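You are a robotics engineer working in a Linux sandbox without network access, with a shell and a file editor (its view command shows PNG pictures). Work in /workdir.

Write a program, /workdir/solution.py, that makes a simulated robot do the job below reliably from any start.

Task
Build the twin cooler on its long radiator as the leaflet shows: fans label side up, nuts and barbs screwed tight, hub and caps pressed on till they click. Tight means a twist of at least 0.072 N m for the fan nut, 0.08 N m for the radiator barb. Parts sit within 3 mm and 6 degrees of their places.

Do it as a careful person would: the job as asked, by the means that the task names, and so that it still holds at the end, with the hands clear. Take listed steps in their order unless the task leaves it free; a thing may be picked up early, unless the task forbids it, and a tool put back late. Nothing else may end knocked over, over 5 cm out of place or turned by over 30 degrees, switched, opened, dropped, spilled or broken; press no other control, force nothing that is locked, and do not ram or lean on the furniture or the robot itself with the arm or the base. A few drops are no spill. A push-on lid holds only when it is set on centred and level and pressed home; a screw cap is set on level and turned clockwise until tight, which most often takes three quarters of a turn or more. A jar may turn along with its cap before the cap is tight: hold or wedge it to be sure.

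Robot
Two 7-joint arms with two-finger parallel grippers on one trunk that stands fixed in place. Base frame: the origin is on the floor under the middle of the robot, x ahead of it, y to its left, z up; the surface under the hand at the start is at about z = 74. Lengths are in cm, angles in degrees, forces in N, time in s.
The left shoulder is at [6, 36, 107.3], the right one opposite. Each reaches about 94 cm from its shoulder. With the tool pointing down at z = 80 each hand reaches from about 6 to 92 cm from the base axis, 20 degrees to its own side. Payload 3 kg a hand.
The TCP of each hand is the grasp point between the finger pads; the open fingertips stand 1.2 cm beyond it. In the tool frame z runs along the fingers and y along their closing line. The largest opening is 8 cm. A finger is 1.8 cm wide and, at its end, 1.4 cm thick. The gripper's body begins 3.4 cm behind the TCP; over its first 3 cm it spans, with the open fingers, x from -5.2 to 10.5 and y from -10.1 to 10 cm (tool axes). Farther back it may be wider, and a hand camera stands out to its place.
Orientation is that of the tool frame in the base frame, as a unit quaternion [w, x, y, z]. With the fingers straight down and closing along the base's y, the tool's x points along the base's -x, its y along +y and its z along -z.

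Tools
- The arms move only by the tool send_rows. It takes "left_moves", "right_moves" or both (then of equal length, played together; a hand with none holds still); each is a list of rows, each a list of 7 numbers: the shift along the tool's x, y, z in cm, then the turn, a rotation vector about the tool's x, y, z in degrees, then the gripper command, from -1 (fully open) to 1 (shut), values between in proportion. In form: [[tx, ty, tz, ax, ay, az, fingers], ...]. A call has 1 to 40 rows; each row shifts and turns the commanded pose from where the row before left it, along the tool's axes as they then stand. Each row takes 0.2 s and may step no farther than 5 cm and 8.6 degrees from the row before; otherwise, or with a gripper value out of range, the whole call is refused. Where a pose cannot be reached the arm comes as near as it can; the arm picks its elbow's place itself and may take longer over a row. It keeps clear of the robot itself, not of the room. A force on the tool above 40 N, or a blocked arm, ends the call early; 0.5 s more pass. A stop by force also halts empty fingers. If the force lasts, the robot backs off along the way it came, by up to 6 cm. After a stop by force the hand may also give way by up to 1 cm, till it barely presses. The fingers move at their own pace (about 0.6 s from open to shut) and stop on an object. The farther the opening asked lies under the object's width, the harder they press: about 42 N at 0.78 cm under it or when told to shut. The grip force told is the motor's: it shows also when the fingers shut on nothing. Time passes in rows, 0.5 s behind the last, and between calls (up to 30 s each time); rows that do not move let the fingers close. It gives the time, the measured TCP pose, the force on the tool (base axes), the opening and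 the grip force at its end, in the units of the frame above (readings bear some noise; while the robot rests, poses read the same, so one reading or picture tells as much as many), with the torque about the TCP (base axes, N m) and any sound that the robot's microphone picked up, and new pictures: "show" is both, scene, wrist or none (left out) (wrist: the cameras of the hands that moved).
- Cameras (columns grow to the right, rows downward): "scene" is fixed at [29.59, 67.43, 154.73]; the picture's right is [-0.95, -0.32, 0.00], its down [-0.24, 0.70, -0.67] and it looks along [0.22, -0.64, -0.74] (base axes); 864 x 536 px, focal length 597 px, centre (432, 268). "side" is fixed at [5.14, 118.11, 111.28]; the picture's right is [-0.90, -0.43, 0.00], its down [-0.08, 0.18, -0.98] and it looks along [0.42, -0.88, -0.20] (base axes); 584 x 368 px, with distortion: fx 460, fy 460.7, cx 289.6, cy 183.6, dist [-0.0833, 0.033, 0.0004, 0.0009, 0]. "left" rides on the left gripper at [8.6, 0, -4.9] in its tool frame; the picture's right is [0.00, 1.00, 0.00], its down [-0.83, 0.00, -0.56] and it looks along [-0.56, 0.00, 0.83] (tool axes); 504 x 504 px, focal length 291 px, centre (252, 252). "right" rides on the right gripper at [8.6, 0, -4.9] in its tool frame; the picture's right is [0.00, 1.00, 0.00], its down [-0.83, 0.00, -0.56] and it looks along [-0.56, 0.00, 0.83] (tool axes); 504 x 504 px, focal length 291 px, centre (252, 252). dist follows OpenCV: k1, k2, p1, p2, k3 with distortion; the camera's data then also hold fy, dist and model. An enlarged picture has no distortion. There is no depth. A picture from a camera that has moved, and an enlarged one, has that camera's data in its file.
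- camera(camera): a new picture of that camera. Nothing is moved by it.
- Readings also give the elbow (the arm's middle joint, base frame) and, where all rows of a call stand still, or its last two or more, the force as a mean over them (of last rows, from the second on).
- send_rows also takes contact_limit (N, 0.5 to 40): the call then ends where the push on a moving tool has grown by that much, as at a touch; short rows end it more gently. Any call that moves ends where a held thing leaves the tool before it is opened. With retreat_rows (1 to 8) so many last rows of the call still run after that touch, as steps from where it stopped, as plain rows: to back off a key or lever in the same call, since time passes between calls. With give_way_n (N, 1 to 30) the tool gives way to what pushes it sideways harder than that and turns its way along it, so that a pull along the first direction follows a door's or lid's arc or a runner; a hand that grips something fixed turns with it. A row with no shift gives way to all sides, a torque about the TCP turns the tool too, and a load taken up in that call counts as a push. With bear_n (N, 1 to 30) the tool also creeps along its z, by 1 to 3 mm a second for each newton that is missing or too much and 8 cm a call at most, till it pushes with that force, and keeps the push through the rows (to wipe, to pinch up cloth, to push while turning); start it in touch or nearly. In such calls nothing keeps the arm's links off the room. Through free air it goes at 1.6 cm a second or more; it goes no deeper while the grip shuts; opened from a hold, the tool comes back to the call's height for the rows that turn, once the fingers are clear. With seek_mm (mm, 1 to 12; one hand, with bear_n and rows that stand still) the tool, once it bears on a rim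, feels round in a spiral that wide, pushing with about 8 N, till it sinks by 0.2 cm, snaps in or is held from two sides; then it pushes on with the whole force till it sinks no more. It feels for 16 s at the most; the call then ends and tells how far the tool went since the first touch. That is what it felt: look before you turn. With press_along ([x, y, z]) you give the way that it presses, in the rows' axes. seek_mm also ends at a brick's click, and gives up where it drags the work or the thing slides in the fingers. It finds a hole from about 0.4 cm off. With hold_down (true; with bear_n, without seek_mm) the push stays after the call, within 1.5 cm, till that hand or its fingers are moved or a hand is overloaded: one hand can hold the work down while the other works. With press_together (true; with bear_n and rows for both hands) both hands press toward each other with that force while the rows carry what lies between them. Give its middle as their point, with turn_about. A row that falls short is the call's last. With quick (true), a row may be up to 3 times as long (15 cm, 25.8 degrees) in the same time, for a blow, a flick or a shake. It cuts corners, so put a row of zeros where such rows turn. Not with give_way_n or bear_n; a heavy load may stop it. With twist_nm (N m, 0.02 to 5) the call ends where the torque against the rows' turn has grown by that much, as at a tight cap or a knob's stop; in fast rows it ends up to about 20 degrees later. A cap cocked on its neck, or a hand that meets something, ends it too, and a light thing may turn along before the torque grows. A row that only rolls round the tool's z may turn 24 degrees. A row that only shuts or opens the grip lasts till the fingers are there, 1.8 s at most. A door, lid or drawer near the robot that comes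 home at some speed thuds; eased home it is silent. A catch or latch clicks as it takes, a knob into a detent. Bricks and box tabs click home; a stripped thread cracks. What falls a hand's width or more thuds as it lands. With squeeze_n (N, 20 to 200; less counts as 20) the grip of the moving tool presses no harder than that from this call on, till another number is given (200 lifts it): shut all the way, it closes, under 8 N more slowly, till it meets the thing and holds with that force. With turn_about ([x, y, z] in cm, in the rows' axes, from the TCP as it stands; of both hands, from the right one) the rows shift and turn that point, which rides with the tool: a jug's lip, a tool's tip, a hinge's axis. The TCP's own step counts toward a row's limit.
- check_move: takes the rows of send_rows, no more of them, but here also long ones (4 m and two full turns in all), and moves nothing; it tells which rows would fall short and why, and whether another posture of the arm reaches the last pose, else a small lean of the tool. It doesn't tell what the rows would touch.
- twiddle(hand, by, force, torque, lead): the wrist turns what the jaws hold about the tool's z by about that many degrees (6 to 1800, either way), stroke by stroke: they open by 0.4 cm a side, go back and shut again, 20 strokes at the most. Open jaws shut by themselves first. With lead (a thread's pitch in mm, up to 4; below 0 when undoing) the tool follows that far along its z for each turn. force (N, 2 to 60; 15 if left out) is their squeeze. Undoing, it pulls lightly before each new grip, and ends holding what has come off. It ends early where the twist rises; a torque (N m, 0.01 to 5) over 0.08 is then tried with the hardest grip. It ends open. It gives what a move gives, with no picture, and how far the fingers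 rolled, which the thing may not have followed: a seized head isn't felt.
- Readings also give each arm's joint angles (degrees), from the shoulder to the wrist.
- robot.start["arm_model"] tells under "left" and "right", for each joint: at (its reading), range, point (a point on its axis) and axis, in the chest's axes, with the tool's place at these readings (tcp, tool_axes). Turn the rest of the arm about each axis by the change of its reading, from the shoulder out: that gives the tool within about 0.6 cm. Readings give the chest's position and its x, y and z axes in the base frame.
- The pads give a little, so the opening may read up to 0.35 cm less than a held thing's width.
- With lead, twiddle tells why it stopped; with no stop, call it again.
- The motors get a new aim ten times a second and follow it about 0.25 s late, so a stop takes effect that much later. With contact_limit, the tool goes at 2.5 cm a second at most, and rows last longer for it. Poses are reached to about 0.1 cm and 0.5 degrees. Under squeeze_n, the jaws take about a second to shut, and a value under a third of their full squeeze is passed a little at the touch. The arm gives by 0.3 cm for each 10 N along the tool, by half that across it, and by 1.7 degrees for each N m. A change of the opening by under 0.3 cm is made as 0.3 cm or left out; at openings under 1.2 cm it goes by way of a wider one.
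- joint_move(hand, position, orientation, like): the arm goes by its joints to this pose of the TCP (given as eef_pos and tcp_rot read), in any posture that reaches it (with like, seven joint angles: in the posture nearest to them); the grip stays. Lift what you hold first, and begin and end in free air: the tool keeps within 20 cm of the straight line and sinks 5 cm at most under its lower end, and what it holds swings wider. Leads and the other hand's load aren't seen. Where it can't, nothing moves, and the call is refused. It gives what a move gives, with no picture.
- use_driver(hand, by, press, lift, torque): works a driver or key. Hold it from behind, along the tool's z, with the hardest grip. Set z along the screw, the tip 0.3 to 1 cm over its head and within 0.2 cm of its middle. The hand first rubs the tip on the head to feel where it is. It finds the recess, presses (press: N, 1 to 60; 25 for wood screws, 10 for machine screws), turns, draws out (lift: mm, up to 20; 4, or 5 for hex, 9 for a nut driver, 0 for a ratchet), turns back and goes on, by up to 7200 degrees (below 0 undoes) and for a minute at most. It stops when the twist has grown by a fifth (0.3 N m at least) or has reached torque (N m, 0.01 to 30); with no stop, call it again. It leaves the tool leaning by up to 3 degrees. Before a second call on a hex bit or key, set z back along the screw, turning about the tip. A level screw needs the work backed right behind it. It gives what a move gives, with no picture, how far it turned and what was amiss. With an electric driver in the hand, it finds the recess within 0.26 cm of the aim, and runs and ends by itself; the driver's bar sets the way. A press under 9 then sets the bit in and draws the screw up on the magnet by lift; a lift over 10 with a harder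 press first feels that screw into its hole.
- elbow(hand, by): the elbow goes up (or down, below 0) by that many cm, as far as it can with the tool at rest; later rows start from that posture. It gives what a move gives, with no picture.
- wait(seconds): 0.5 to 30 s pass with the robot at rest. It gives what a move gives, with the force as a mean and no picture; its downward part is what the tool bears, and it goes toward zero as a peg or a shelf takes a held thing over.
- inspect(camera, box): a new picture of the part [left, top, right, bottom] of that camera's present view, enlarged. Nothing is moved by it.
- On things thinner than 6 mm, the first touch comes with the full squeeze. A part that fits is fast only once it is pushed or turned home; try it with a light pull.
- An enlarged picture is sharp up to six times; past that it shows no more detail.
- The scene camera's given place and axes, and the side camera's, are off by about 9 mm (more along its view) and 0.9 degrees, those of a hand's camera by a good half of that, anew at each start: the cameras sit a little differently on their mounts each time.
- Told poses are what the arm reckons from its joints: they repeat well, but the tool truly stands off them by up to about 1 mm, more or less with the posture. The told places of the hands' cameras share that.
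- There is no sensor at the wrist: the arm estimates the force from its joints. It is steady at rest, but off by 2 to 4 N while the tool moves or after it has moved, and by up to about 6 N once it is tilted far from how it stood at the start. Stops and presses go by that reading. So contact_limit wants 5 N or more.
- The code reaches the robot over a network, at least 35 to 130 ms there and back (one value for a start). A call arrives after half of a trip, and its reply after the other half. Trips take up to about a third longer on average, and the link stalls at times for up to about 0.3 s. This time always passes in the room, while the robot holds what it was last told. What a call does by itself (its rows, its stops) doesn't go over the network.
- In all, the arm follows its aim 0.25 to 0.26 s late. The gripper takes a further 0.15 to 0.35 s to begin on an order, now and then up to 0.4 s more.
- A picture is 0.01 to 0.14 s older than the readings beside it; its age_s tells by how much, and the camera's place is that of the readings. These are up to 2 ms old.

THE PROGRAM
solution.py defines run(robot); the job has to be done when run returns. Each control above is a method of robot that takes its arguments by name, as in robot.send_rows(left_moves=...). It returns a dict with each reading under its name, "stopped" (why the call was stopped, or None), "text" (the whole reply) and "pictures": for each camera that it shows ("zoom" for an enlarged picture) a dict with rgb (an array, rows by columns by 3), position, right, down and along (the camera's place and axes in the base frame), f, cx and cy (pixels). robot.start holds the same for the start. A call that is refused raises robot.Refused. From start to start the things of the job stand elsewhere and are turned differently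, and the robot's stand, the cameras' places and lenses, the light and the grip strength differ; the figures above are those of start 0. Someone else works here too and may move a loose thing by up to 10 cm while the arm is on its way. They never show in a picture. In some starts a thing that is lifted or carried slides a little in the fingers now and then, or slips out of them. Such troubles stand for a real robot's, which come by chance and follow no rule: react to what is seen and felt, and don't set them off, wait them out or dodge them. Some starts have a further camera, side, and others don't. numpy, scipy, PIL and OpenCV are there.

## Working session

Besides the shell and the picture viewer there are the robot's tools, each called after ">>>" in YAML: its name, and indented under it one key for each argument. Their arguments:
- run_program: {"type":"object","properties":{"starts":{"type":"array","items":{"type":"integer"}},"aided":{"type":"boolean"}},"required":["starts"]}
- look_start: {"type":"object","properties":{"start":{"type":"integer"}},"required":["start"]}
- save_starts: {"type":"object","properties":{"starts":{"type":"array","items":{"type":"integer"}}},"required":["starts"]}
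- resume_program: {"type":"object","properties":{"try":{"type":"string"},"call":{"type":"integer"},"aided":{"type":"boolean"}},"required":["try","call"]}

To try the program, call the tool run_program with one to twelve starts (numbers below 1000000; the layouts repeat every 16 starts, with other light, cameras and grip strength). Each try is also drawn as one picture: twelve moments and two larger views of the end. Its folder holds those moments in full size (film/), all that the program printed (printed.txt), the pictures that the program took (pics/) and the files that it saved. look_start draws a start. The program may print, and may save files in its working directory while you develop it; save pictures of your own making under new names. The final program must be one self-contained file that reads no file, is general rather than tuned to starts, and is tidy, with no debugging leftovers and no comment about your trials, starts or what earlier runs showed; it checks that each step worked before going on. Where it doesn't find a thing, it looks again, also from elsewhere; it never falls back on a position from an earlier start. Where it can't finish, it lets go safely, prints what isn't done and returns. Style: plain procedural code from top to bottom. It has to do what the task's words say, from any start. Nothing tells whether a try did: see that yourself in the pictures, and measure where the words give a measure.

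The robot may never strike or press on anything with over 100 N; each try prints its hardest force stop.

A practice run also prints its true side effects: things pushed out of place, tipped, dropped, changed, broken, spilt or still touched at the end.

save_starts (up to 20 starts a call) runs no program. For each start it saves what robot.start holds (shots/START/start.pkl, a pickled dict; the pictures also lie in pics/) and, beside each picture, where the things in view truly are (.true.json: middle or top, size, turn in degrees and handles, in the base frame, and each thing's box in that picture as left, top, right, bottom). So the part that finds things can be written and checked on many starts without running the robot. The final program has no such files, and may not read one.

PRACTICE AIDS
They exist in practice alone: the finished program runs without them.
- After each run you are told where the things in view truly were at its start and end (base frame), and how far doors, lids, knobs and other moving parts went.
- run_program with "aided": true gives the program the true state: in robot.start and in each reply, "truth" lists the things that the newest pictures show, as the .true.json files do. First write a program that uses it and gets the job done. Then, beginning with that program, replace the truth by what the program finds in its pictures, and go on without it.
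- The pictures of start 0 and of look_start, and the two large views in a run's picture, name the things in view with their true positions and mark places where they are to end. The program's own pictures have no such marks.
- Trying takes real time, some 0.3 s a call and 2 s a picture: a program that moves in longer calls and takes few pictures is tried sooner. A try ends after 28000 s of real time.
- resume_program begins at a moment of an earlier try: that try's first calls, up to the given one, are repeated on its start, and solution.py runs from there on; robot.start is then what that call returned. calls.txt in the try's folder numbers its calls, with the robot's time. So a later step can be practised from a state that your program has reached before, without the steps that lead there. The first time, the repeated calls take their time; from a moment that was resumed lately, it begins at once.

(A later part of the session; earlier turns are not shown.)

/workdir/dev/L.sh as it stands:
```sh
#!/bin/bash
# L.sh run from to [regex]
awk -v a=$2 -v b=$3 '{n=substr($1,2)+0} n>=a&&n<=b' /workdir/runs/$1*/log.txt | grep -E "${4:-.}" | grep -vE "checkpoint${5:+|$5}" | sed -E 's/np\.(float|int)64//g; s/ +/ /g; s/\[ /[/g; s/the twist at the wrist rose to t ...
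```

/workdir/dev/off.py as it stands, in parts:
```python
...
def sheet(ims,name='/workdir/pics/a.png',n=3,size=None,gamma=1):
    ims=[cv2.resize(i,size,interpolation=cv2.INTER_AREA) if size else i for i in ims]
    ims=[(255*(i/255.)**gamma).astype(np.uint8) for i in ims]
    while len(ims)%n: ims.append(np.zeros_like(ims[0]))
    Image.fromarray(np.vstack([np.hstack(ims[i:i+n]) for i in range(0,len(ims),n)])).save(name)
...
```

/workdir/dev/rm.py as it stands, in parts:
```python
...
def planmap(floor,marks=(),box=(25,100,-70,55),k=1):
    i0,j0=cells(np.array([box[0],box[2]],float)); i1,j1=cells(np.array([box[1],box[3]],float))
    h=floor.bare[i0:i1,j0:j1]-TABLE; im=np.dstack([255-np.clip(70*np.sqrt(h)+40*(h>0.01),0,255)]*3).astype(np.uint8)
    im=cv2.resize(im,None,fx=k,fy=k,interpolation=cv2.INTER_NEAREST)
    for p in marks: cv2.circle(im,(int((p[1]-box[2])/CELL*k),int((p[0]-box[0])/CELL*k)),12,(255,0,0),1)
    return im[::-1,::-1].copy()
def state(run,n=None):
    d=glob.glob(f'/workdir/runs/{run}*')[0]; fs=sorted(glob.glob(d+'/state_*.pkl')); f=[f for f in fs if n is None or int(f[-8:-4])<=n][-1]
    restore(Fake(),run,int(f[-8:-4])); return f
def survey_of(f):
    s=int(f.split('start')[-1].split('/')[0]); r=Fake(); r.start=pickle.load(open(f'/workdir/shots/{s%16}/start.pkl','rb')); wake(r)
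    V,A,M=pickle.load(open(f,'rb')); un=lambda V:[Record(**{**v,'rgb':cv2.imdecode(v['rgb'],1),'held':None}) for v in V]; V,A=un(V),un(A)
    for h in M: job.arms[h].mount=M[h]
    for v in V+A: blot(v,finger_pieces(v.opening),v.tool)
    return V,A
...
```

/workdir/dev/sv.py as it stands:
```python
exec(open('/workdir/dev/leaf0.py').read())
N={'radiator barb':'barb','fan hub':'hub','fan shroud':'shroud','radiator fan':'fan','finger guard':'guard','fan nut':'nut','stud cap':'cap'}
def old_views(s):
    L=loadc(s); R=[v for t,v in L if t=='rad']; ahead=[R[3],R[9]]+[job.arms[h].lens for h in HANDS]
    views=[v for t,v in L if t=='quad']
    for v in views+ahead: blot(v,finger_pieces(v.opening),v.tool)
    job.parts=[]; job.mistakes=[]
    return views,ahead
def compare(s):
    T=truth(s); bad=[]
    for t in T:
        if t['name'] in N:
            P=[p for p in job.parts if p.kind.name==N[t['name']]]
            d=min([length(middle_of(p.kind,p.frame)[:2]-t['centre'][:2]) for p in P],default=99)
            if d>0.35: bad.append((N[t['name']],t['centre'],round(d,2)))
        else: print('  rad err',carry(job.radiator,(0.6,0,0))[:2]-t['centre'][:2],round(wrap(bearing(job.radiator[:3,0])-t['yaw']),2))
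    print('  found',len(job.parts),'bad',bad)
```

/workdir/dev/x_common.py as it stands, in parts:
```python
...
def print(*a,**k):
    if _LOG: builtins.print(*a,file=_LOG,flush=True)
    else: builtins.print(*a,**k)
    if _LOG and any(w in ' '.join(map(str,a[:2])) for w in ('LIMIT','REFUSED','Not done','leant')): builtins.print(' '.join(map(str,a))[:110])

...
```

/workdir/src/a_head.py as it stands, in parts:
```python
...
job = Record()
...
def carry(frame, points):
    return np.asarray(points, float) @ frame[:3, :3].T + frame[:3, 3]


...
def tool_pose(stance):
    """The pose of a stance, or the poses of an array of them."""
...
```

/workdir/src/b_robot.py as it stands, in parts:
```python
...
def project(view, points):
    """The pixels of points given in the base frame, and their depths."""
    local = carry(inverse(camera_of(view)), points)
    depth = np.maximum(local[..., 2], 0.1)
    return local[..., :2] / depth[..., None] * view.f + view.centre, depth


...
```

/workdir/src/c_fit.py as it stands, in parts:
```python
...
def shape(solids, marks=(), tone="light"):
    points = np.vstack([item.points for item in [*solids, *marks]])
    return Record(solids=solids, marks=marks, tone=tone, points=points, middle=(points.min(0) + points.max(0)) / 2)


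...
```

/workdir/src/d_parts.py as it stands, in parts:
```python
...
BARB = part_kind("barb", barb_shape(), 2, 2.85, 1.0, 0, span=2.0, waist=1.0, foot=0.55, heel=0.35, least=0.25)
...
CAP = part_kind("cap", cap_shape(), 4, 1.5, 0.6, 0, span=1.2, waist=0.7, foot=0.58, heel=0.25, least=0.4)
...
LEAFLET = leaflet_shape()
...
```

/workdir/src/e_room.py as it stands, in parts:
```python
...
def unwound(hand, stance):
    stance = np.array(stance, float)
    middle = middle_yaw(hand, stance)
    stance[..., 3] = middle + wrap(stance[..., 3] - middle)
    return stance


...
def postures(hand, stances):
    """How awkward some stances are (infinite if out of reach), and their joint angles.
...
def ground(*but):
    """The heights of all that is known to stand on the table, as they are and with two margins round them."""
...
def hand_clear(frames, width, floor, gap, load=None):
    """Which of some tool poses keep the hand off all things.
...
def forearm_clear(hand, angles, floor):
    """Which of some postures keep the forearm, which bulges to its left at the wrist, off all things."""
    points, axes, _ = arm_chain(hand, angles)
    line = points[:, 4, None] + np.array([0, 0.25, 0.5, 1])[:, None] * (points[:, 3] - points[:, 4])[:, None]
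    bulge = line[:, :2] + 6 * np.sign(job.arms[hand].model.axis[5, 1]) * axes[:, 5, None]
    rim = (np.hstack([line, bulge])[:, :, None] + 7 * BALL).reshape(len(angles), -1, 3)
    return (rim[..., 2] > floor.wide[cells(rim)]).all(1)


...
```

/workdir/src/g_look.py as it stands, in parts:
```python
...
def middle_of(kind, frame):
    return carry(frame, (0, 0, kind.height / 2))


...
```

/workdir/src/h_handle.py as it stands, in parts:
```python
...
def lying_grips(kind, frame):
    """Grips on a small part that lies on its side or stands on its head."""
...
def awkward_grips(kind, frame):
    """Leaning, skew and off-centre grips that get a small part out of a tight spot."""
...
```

View /workdir/pics/a.png

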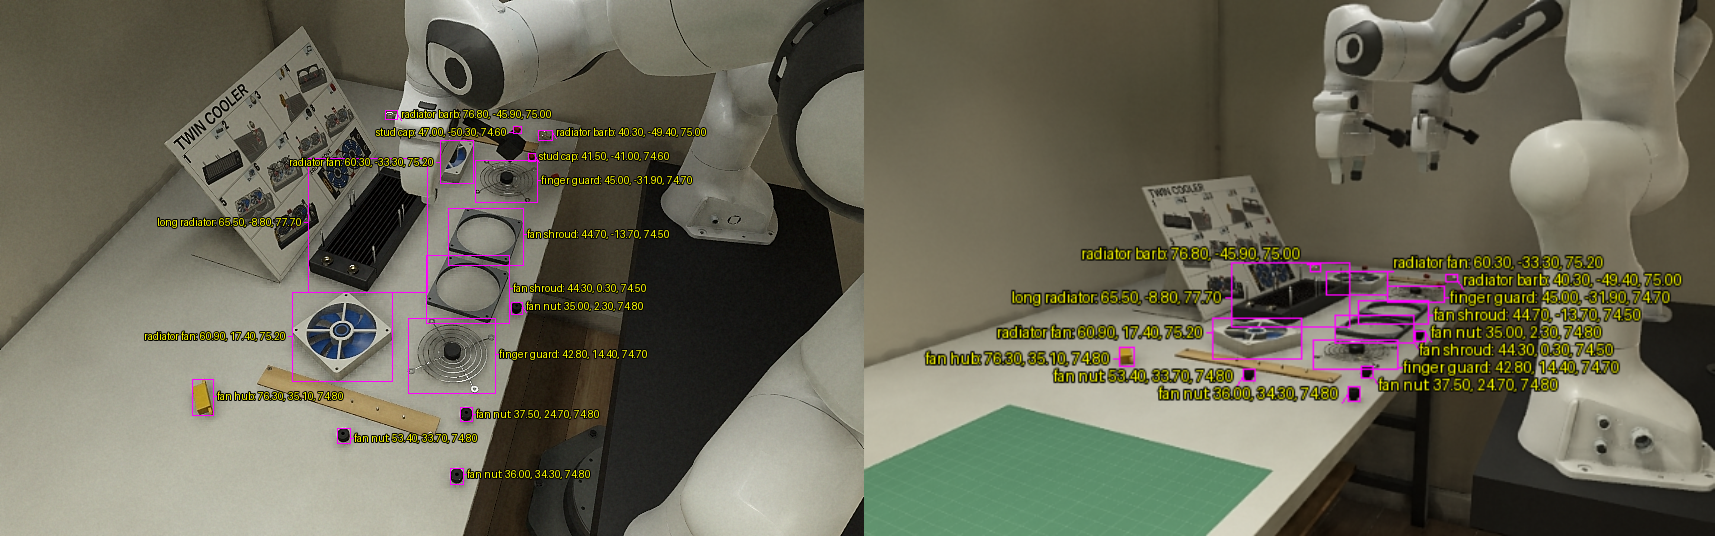

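```bash
cd /workdir; cat > /tmp/a.py <<'EOF'
exec(open('/workdir/dev/rm.py').read())
sub('e','''which bulges to its left at the wrist''','''which bulges inward at the wrist''') if 0 else None
print(state('024_start138',400))
p=[p for p in job.parts if p.kind is BARB and p.seat is None][0]; print(six(p.frame),middle_of(BARB,p.frame),six(job.corner),six(job.fixtures[1][1]),elbow_limit())
floor=ground(p)
C=lying_grips(BARB,p.frame)+awkward_grips(BARB,p.frame)
S=unwound('right',np.array([c.stance for c in C])); W=np.array([c.width for c in C])
ok=hand_clear(tool_pose(S),W,floor,0.02); print(len(C),ok.sum())
aw,A=postures('right',S[ok]); print(np.isfinite(aw).sum())
lim=elbow_limit()
for d in (0,1,2,3,30):
    elbow_limit=lambda: lim-d
    aw,A=postures('right',S[ok]); f=np.isfinite(aw); print(d,f.sum(),forearm_clear('right',A[f],floor).sum() if f.any() else 0, A[f][:3].round(), S[ok][f][:3].round(1))
sheet([planmap(ground(),[middle_of(BARB,p.frame)],(25,110,-70,55),1)],n=1)
EOF
python3 /tmp/a.py
```

```text
/workdir/runs/024_start138/state_0367.pkl
[ 88.445 -52.985  75.036 -52.503  74.224  24.876] [ 89.339 -51.876  75.037] [ 28.285 -52.951  74.      0.      0.      0.   ] [ 74.34    1.373  73.855   0.06   -0.026 -10.049] -38.750917180924446
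8142 9
0
0 0 0 [] []
1 0 0 [] []
2 0 0 [] []
3 0 0 [] []
30 0 0 [] []
```

```bash
cd /workdir; for a in "129 1312" "132 459" "132 1022" "133 1372" "131 792" "135 313"; do set -- $a; W=330 dev/L.sh 024_start$1 $(($2-9)) $(($2+12)) 'hover|NOT ARR|SETB|truth|near|grip' | sed -E "s/'time[^,]*, \"[^\"]*\", //" | cut -c1-230; sed -n "$(($2-1)),$2p" runs/024_start$1/calls.txt | tr '\n' ' '; echo; echo; done; grep -h -A12 "slipped" runs/01[3-9]*/log.txt runs/022*/log.txt 2>/dev/null | grep -E "slipped|near" | cut -c1-150 | head -30
```

```text
[1307] grip cap 0.80 [-0.04 -0.00 -0.00 0.34 -0.70 0.51] 90.76
[1312] NOT ARRIVED right [1.68 0.05 -1.51 -0.05 -0.04 -0.13] [-0.9, -1.5, 1.3] ['stopped in row 3 (right hand): the held thing left the tool; the commanded pose is now the measured one']
[1312] SETBACK the cap slipped out
[1322] truth [([71.0, -12.1, 81.5], [1.2, 1.2, 1.5], -25.0), ([54.8, -53.2, 74.6], [1.2, 1.2, 1.5], 169.0)]
[1322] near cap [53.96 -42.02 74. ] [((0.96), [56.9, -31.8, 74.6], 90)]
1311 2587.4 s joint_move 1312 2590.7 s send_rows 

[458] grip fan 0.53 [0.08 0.01 0.01 0.04 -0.17 0.01] 0.30
[459] NOT ARRIVED left [-0.01 -0.00 -0.02 0.10 0.01 0.04] [-1.6, 2.0, 0.7] ['stopped in row 1 (left hand): the held thing left the tool; the commanded pose is now the measured one']
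[459] SETBACK the fan slipped out
[469] truth [([63.8, 17.7, 75.2], [12.0, 11.9, 2.5], -84.0), ([72.4, -33.7, 75.2], [12.0, 11.9, 2.5], -178.0)]
[469] near fan [63.81 17.72 74. ] [((1.04), [63.8, 17.7, 75.2], 0), ((0.25), [78.5, 11.0, 78.2], 38), ((0.25), [76.9, 11.7, 79.5], 38)]
458 783.3 s inspect 459 784.6 s send_rows 

[1015] grip cap 0.73 [-0.05 -0.00 -0.01 0.06 -0.88 0.67 ] 90.91
[1021] grip cap 0.88 [0. 0.00 0.00 0.00 0.31 -0.04 ] 12.58
[1022] NOT ARRIVED right [0.05 -0.01 -0.01 -0.02 -0.03 -0.01] [-0.5, -2.9, 1.4] ['stopped in row 1 (right hand): the held thing left the tool; the commanded pose is now the measured one']
[1022] SETBACK the cap slipped out
[1032] truth [([72.2, -39.3, 74.7], [1.2, 1.2, 1.5], 85.0), ([75.3, -17.8, 74.6], [1.2, 1.2, 1.5], 109.0)]
[1032] near cap [72.02 -38.03 74. ] [((1.07), [72.2, -39.2, 74.7], 0)]
1021 2221.7 s inspect 1022 2223.3 s send_rows 

[1364] hover fit [59.98 -41.75 75.73 -86.65 -0.00 0.02] 0.89 [0.09 -0.02 -0.00 0.02 -0.05 -21.63]
[1369] grip cap 0.87 [-0.02 -0.00 0. 0.16 0.47 0.46] 0.54
[1372] NOT ARRIVED right [24.77 4.77 0.57 0.19 -0.28 170.27] [-0.8, 1.9, 1.7] ['time: 2701.3', 'stopped (right hand): the held thing left the tool; the commanded pose is now the measured one']
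[1372] SETBACK the cap slipped out
[1382] truth [([60.7, -40.1, 74.7], [1.2, 1.2, 1.5], 117.0), ([63.2, -13.4, 81.5], [1.2, 1.2, 1.5], 145.0)]
[1382] near cap [60.57 -40.04 74. ] [((0.94), [60.6, -40.2, 74.7], 0)]
1371 2701.3 s joint_move 1372 2701.5 s camera 

[784] hover fit [57.95 49.93 75.68 90.18 0.00 -0.03] 0.54 [0.02 -0.03 -0.00 0.01 -0.04 -2.02]
[789] grip barb 0.70 [-0.00 0.00 0.00 0.2 -0.34 0.32] 0.44
[792] NOT ARRIVED left [-1.46 3.68 0.16 -0.30 0.17 -8.03] [0.2, -1.5, -0.7] ['time: 1289.3', 'stopped (left hand): the held thing left the tool; the commanded pose is now the measured one']
[792] SETBACK the barb slipped out
791 1287.4 s send_rows 792 1289.3 s joint_move 

[308] grip barb 0.63 [0.05 0.00 -0.04 0.30 1.16 0.01] 104.17
[313] NOT ARRIVED right [0.76 -0.03 -0.70 -0.09 0.20 -0.06] [2.7, -0.7, 1.6] ['stopped in row 2 (right hand): the held thing left the tool; the commanded pose is now the measured one']
[313] SETBACK the barb slipped out
[323] truth [([33.8, -62.5, 78.2], [2.0, 2.0, 2.9], 115.0), ([63.6, -50.0, 75.0], [2.0, 2.0, 2.9], 170.0)]
[323] near barb [64.02 -48.01 74. ] [((0.34), [63.6, -50.1, 75.0], 90), ((0.33), [53.5, -60.7, 75.0], 90), ((0.21), [73.0, -62.1, 75.0], 90)]
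312 542.2 s joint_move 313 545.9 s send_rows 

[77] SETBACK the barb slipped out
[443] SETBACK the shroud slipped out
[398] SETBACK the barb slipped out
[78] SETBACK the barb slipped out
[271] SETBACK the barb slipped out
```

```bash
cd /workdir; cat > /tmp/a.py <<'EOF'
exec(open('/workdir/dev/rm.py').read())
print(state('024_start141',400))
for p in job.parts:
    if p.kind is CAP: print(middle_of(CAP,p.frame),p.frame[:3,2])
print(six(job.corner),six(job.fixtures[1][1]),elbow_limit()); print(carry(job.fixtures[1][1],LEAFLET.solids[0].points).round(1))
V,A=survey_of(sorted(glob.glob('runs/024_start141/survey_*'))[0])
pt=np.array([90.2,-25.1,74.6]); ims=[]
for v in V+A:
    px,d=project(v,pt)
    if (px>20).all() and (px<v.rgb.shape[0]-20).all():
        im=(255*(v.rgb/255.)**0.7).astype(np.uint8).copy()
        P=project(v,carry(job.fixtures[1][1],LEAFLET.solids[0].points))[0]
        for a in P: cv2.circle(im,tuple(int(x) for x in a),4,(0,255,0),1)
        ims.append(cv2.resize(im,(500,500)))
sheet(ims[:3],n=3)
EOF
python3 /tmp/a.py
```

```text
/workdir/runs/024_start141/state_0359.pkl
[ 73.488 -28.357  74.595] [-0.924  0.382  0.   ]
[ 74.205 -32.88   74.595] [-0.983  0.183  0.   ]
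[ 79.957 -28.257  74.595] [-0.303  0.953  0.   ]
[ 90.465 -24.957  74.595] [-0.38   0.925  0.   ]
[ 33.207 -52.811  74.      0.      0.      0.   ] [77.276 -1.924 74.16  -0.047 -0.115  3.598] -38.61139661965812
[[ 78.8 -22.9  74.4]
 [ 76.1  19.   74.4]
 [ 95.  -21.8 100.7]
 [ 92.4  20.1 100.6]
 [ 78.8 -22.9  74.2]
 [ 76.1  19.   74.1]
 [ 95.1 -21.8  74.2]
 [ 92.5  20.1  74.2]]Traceback (most recent call last):
  File "/tmp/a.py", line 12, in <module>
    P=project(v,carry(job.fixtures[1][1],LEAFLET.solids[0].points))[0]
                      ~~~~~~~~~~~~^^^
IndexError: list index out of range
```

View /workdir/pics/a.png

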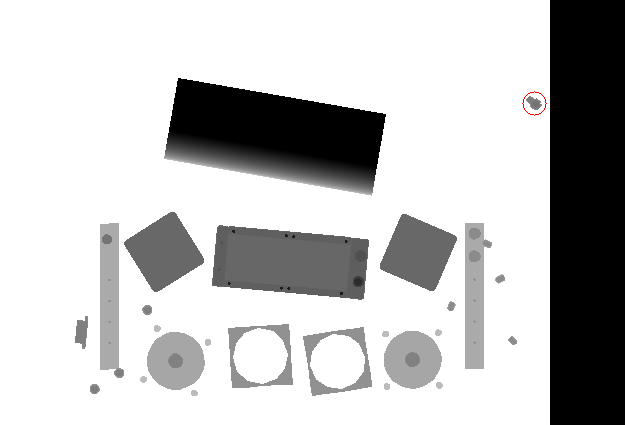

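```bash
cd /workdir; wc -l src/*.py; cat build.sh; cat src/a_head.py src/b_robot.py
```

```text
    91 src/a_head.py
   155 src/b_robot.py
   243 src/c_fit.py
   168 src/d_parts.py
   296 src/e_room.py
   260 src/f_survey.py
   341 src/g_look.py
   311 src/h_handle.py
   223 src/i_fit.py
  2088 total
#!/bin/bash
# usage: build.sh extra_files...   (concatenates src/*.py and the extras)
cd /workdir; cat src/*.py "$@" > solution.py
"""Builds the twin cooler: barbs, hub, shrouds, fans, guards, nuts and caps, in the leaflet's order.

Lengths are in cm and angles in degrees. A pose is a 4 x 4 matrix. A stance is the tool's
(x, y, z, yaw, tilt, roll): yaw about the vertical, tilt about the closing line (camera side up if positive).
"""
from types import SimpleNamespace as Record

import cv2
import numpy as np
from scipy.spatial import ConvexHull
from scipy.spatial.transform import Rotation

HANDS = ("left", "right")
TABLE = 74.0
UP = np.array([0.0, 0.0, 1.0])

job = Record()


class Setback(Exception):
    """A step did not work out."""


# ---------------------------------------------------------------- poses

def pose(point=(0, 0, 0), turn=(0, 0, 0)):
    result = np.eye(4)
    result[:3, :3] = Rotation.from_rotvec(np.radians(turn)).as_matrix()
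    result[:3, 3] = point
    return result


def flat(x, y, z, yaw=0.0):
    return pose((x, y, z), (0, 0, yaw))


def inverse(frame):
    return np.linalg.inv(frame)


def carry(frame, points):
    return np.asarray(points, float) @ frame[:3, :3].T + frame[:3, 3]


def turn_of(frame):
    return np.degrees(Rotation.from_matrix(frame[:3, :3]).as_rotvec())


def length(vectors):
    return np.linalg.norm(vectors, axis=-1)


def unit(vectors):
    return vectors / np.maximum(length(vectors), 1e-9)[..., None]


def wrap(angle, period=360.0):
    return (angle + period / 2) % period - period / 2


def bearing(vector):
    return np.degrees(np.arctan2(vector[1], vector[0]))


def heading(angle):
    return np.array([np.cos(np.radians(angle)), np.sin(np.radians(angle)), 0.0])


def lean(frame):
    """The angle between a frame's z axis and the vertical."""
    return np.degrees(np.arccos(np.clip(frame[2, 2], -1, 1)))


def tool_pose(stance):
    """The pose of a stance, or the poses of an array of them."""
    stance = np.asarray(stance, float)
    result = np.tile(np.eye(4), (*stance.shape[:-1], 1, 1))
    result[..., :3, :3] = Rotation.from_euler("ZXY", stance[..., [3, 5, 4]] + [0, 0, 180], degrees=True).as_matrix()
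    result[..., :3, 3] = stance[..., :3]
    return result


def stance_of(frame, near_yaw):
    yaw = near_yaw + wrap(bearing(frame[:3, 1]) - 90 - near_yaw)
    return np.array([*frame[:3, 3], yaw, *np.degrees([np.arctan2(frame[2, 0], -frame[2, 2]), np.arcsin(frame[2, 1])])])


def raised(stance, height):
    return np.asarray(stance, float) + [0, 0, height, 0, 0, 0]


# ---------------------------------------------------------------- arms and cameras

DRAWN_MOUNT = pose((8.58, 0, -4.84), (0, -34.21, 0)) @ pose(turn=(0, 0, 90))


def call(control, **arguments):
    reply = getattr(job.robot, control)(**arguments)
    if "left_eef_pos" in reply:
        job.reading = reply
    return reply


def tool_now(hand):
    w, x, y, z = job.reading[hand + "_tcp_rot"]
    return pose(job.reading[hand + "_eef_pos"], Rotation.from_quat([x, y, z, w]).as_rotvec(degrees=True))


def other_hand(hand):
    return HANDS[hand == HANDS[0]]


def joints_now(hand):
    return np.array(job.reading[hand + "_joint angles"])


def opening(hand):
    return min(job.reading[hand + "_width"], 8.0)


def wound_yaw(hand, angles):
    """Roughly the tool's yaw at some joint angles, whole turns included."""
    return (-1 if hand == "left" else 1) * (angles[0] + angles[2] - angles[6])


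def resync(hand, frame=None):
    """Takes the measured pose as the commanded one."""
    arm = job.arms[hand]
    arm.command = tool_now(hand) if frame is None else frame
    arm.stance = stance_of(arm.command, wound_yaw(hand, joints_now(hand)))


def between(start, end, step=4.7, turn=8.0):
    """Evenly spaced stances from start (left out) to end."""
    change = np.asarray(end, float) - start
    count = max(1, int(np.ceil(max(length(change[:3]) / step, length(change[3:]) / turn))))
    return [start + change * (i + 1) / count for i in range(count)]


def rows_through(frame, stances, fingers):
    rows = []
    for stance in stances:
        goal = tool_pose(stance)
        change = inverse(frame) @ goal
        rows.append([round(float(v), 4) for v in (*change[:3, 3], *turn_of(change), fingers)])
        frame = goal
    return rows


def move(hand, *stances, step=4.7, width=None, **options):
    """Goes through the stances in straight lines. Returns the last reply."""
    arm = job.arms[hand]
    if width is not None:
        arm.fingers = 1 - min(width, 8) / 4
    way = []
    for stance in stances:
        last = way[-1] if way else arm.stance
        way += between(last, stance, step) if length(stance - last) > 1e-6 else []
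    way = way or [arm.stance]
    while way:
        part, way = way[:40], way[40:]
        reply = call("send_rows", **{hand + "_moves": rows_through(arm.command, part, arm.fingers)}, **options)
        arm.stance, arm.command = part[-1], tool_pose(part[-1])
        if not arrive(hand, reply):
            break
    return reply


def arrive(hand, reply):
    """Notes in a reply, as "arrived", whether the hand got where it was sent."""
    miss = inverse(job.arms[hand].command) @ tool_now(hand)
    reply["arrived"] = not reply["stopped"] and length(miss[:3, 3]) < 1.2 and length(turn_of(miss)) < 4
    if not reply["arrived"]:
        if "as much as was asked" not in (reply["stopped"] or ""): trace("NOT ARRIVED", hand, six(miss), reply[hand + "_ft_force"], extra(reply))
        resync(hand)
    return reply["arrived"]


def set_fingers(hand, width, **options):
    return move(hand, job.arms[hand].stance, width=width, **options)


def view_from(hand, picture):
    axes = np.column_stack([picture["right"], picture["down"], picture["along"]])
    told = pose(picture["position"], Rotation.from_matrix(axes).as_rotvec(degrees=True))
    return Record(hand=hand, rgb=picture["rgb"], f=picture["f"], tool=told @ inverse(DRAWN_MOUNT),
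                  centre=np.array([picture["cx"], picture["cy"]]) - 0.5, opening=opening(hand),
                  held=job.arms[hand].held if hand in job.arms else None)


def camera_of(view):
    return view.tool @ job.arms[view.hand].mount


def project(view, points):
    """The pixels of points given in the base frame, and their depths."""
    local = carry(inverse(camera_of(view)), points)
    depth = np.maximum(local[..., 2], 0.1)
    return local[..., :2] / depth[..., None] * view.f + view.centre, depth


def ray(view, pixel):
    return camera_of(view)[:3, :3] @ [*((pixel - view.centre) / view.f), 1]


def on_level(view, pixel, height):
    eye, direction = camera_of(view)[:3, 3], ray(view, pixel)
    return eye + direction * (height - eye[2]) / direction[2]


def look(hand):
    return view_from(hand, call("camera", camera=hand)["pictures"][hand])


def zoom(hand, points, margin=0.5):
    """An enlarged picture of the points and a margin round them."""
    wide = job.arms[hand].lens
    wide.tool = tool_now(hand)
    pixels, depths = project(wide, points)
    size = wide.rgb.shape[0]
    low, high = np.clip(pixels.min(0), 0, size), np.clip(pixels.max(0), 0, size)
    half = int(np.clip(max(high - low) / 2 + margin * wide.f / depths.min(), size / 12, size / 2))
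    u, v = np.clip((low + high) / 2, half, size - half).astype(int).tolist()
    box = [u - half, v - half, u + half, v + half]
    return view_from(hand, call("inspect", camera=hand, box=box)["pictures"]["zoom"])


def aimed(hand, point, distance, yaw, tilt):
    """The stance from which the hand's camera looks straight at a point."""
    spot = carry(tool_pose((0, 0, 0, yaw, tilt, 0)) @ job.arms[hand].mount, (0, 0, distance))
    return np.array([*(point - spot), yaw, tilt, 0])


def wake(robot):
    job.robot, job.reading, job.arms = robot, robot.start, {}
    job.chest = np.array(robot.start["chest position"])
    job.radiator, job.corner, job.parts, job.misses, job.snags, job.stale = None, None, [], [], [], True
    job.fixtures = [([UNSEEN], np.eye(4))]
    for hand in HANDS:
        lens = view_from(hand, robot.start["pictures"][hand])
        model = Record(**{name: np.array(value) for name, value in robot.start["arm_model"][hand].items()})
        job.arms[hand] = Record(stance=np.zeros(6), fingers=-1.0, mount=DRAWN_MOUNT, lens=lens, model=model,
                                held=None, parked=False, calibrated=False)
        resync(hand, lens.tool)
```

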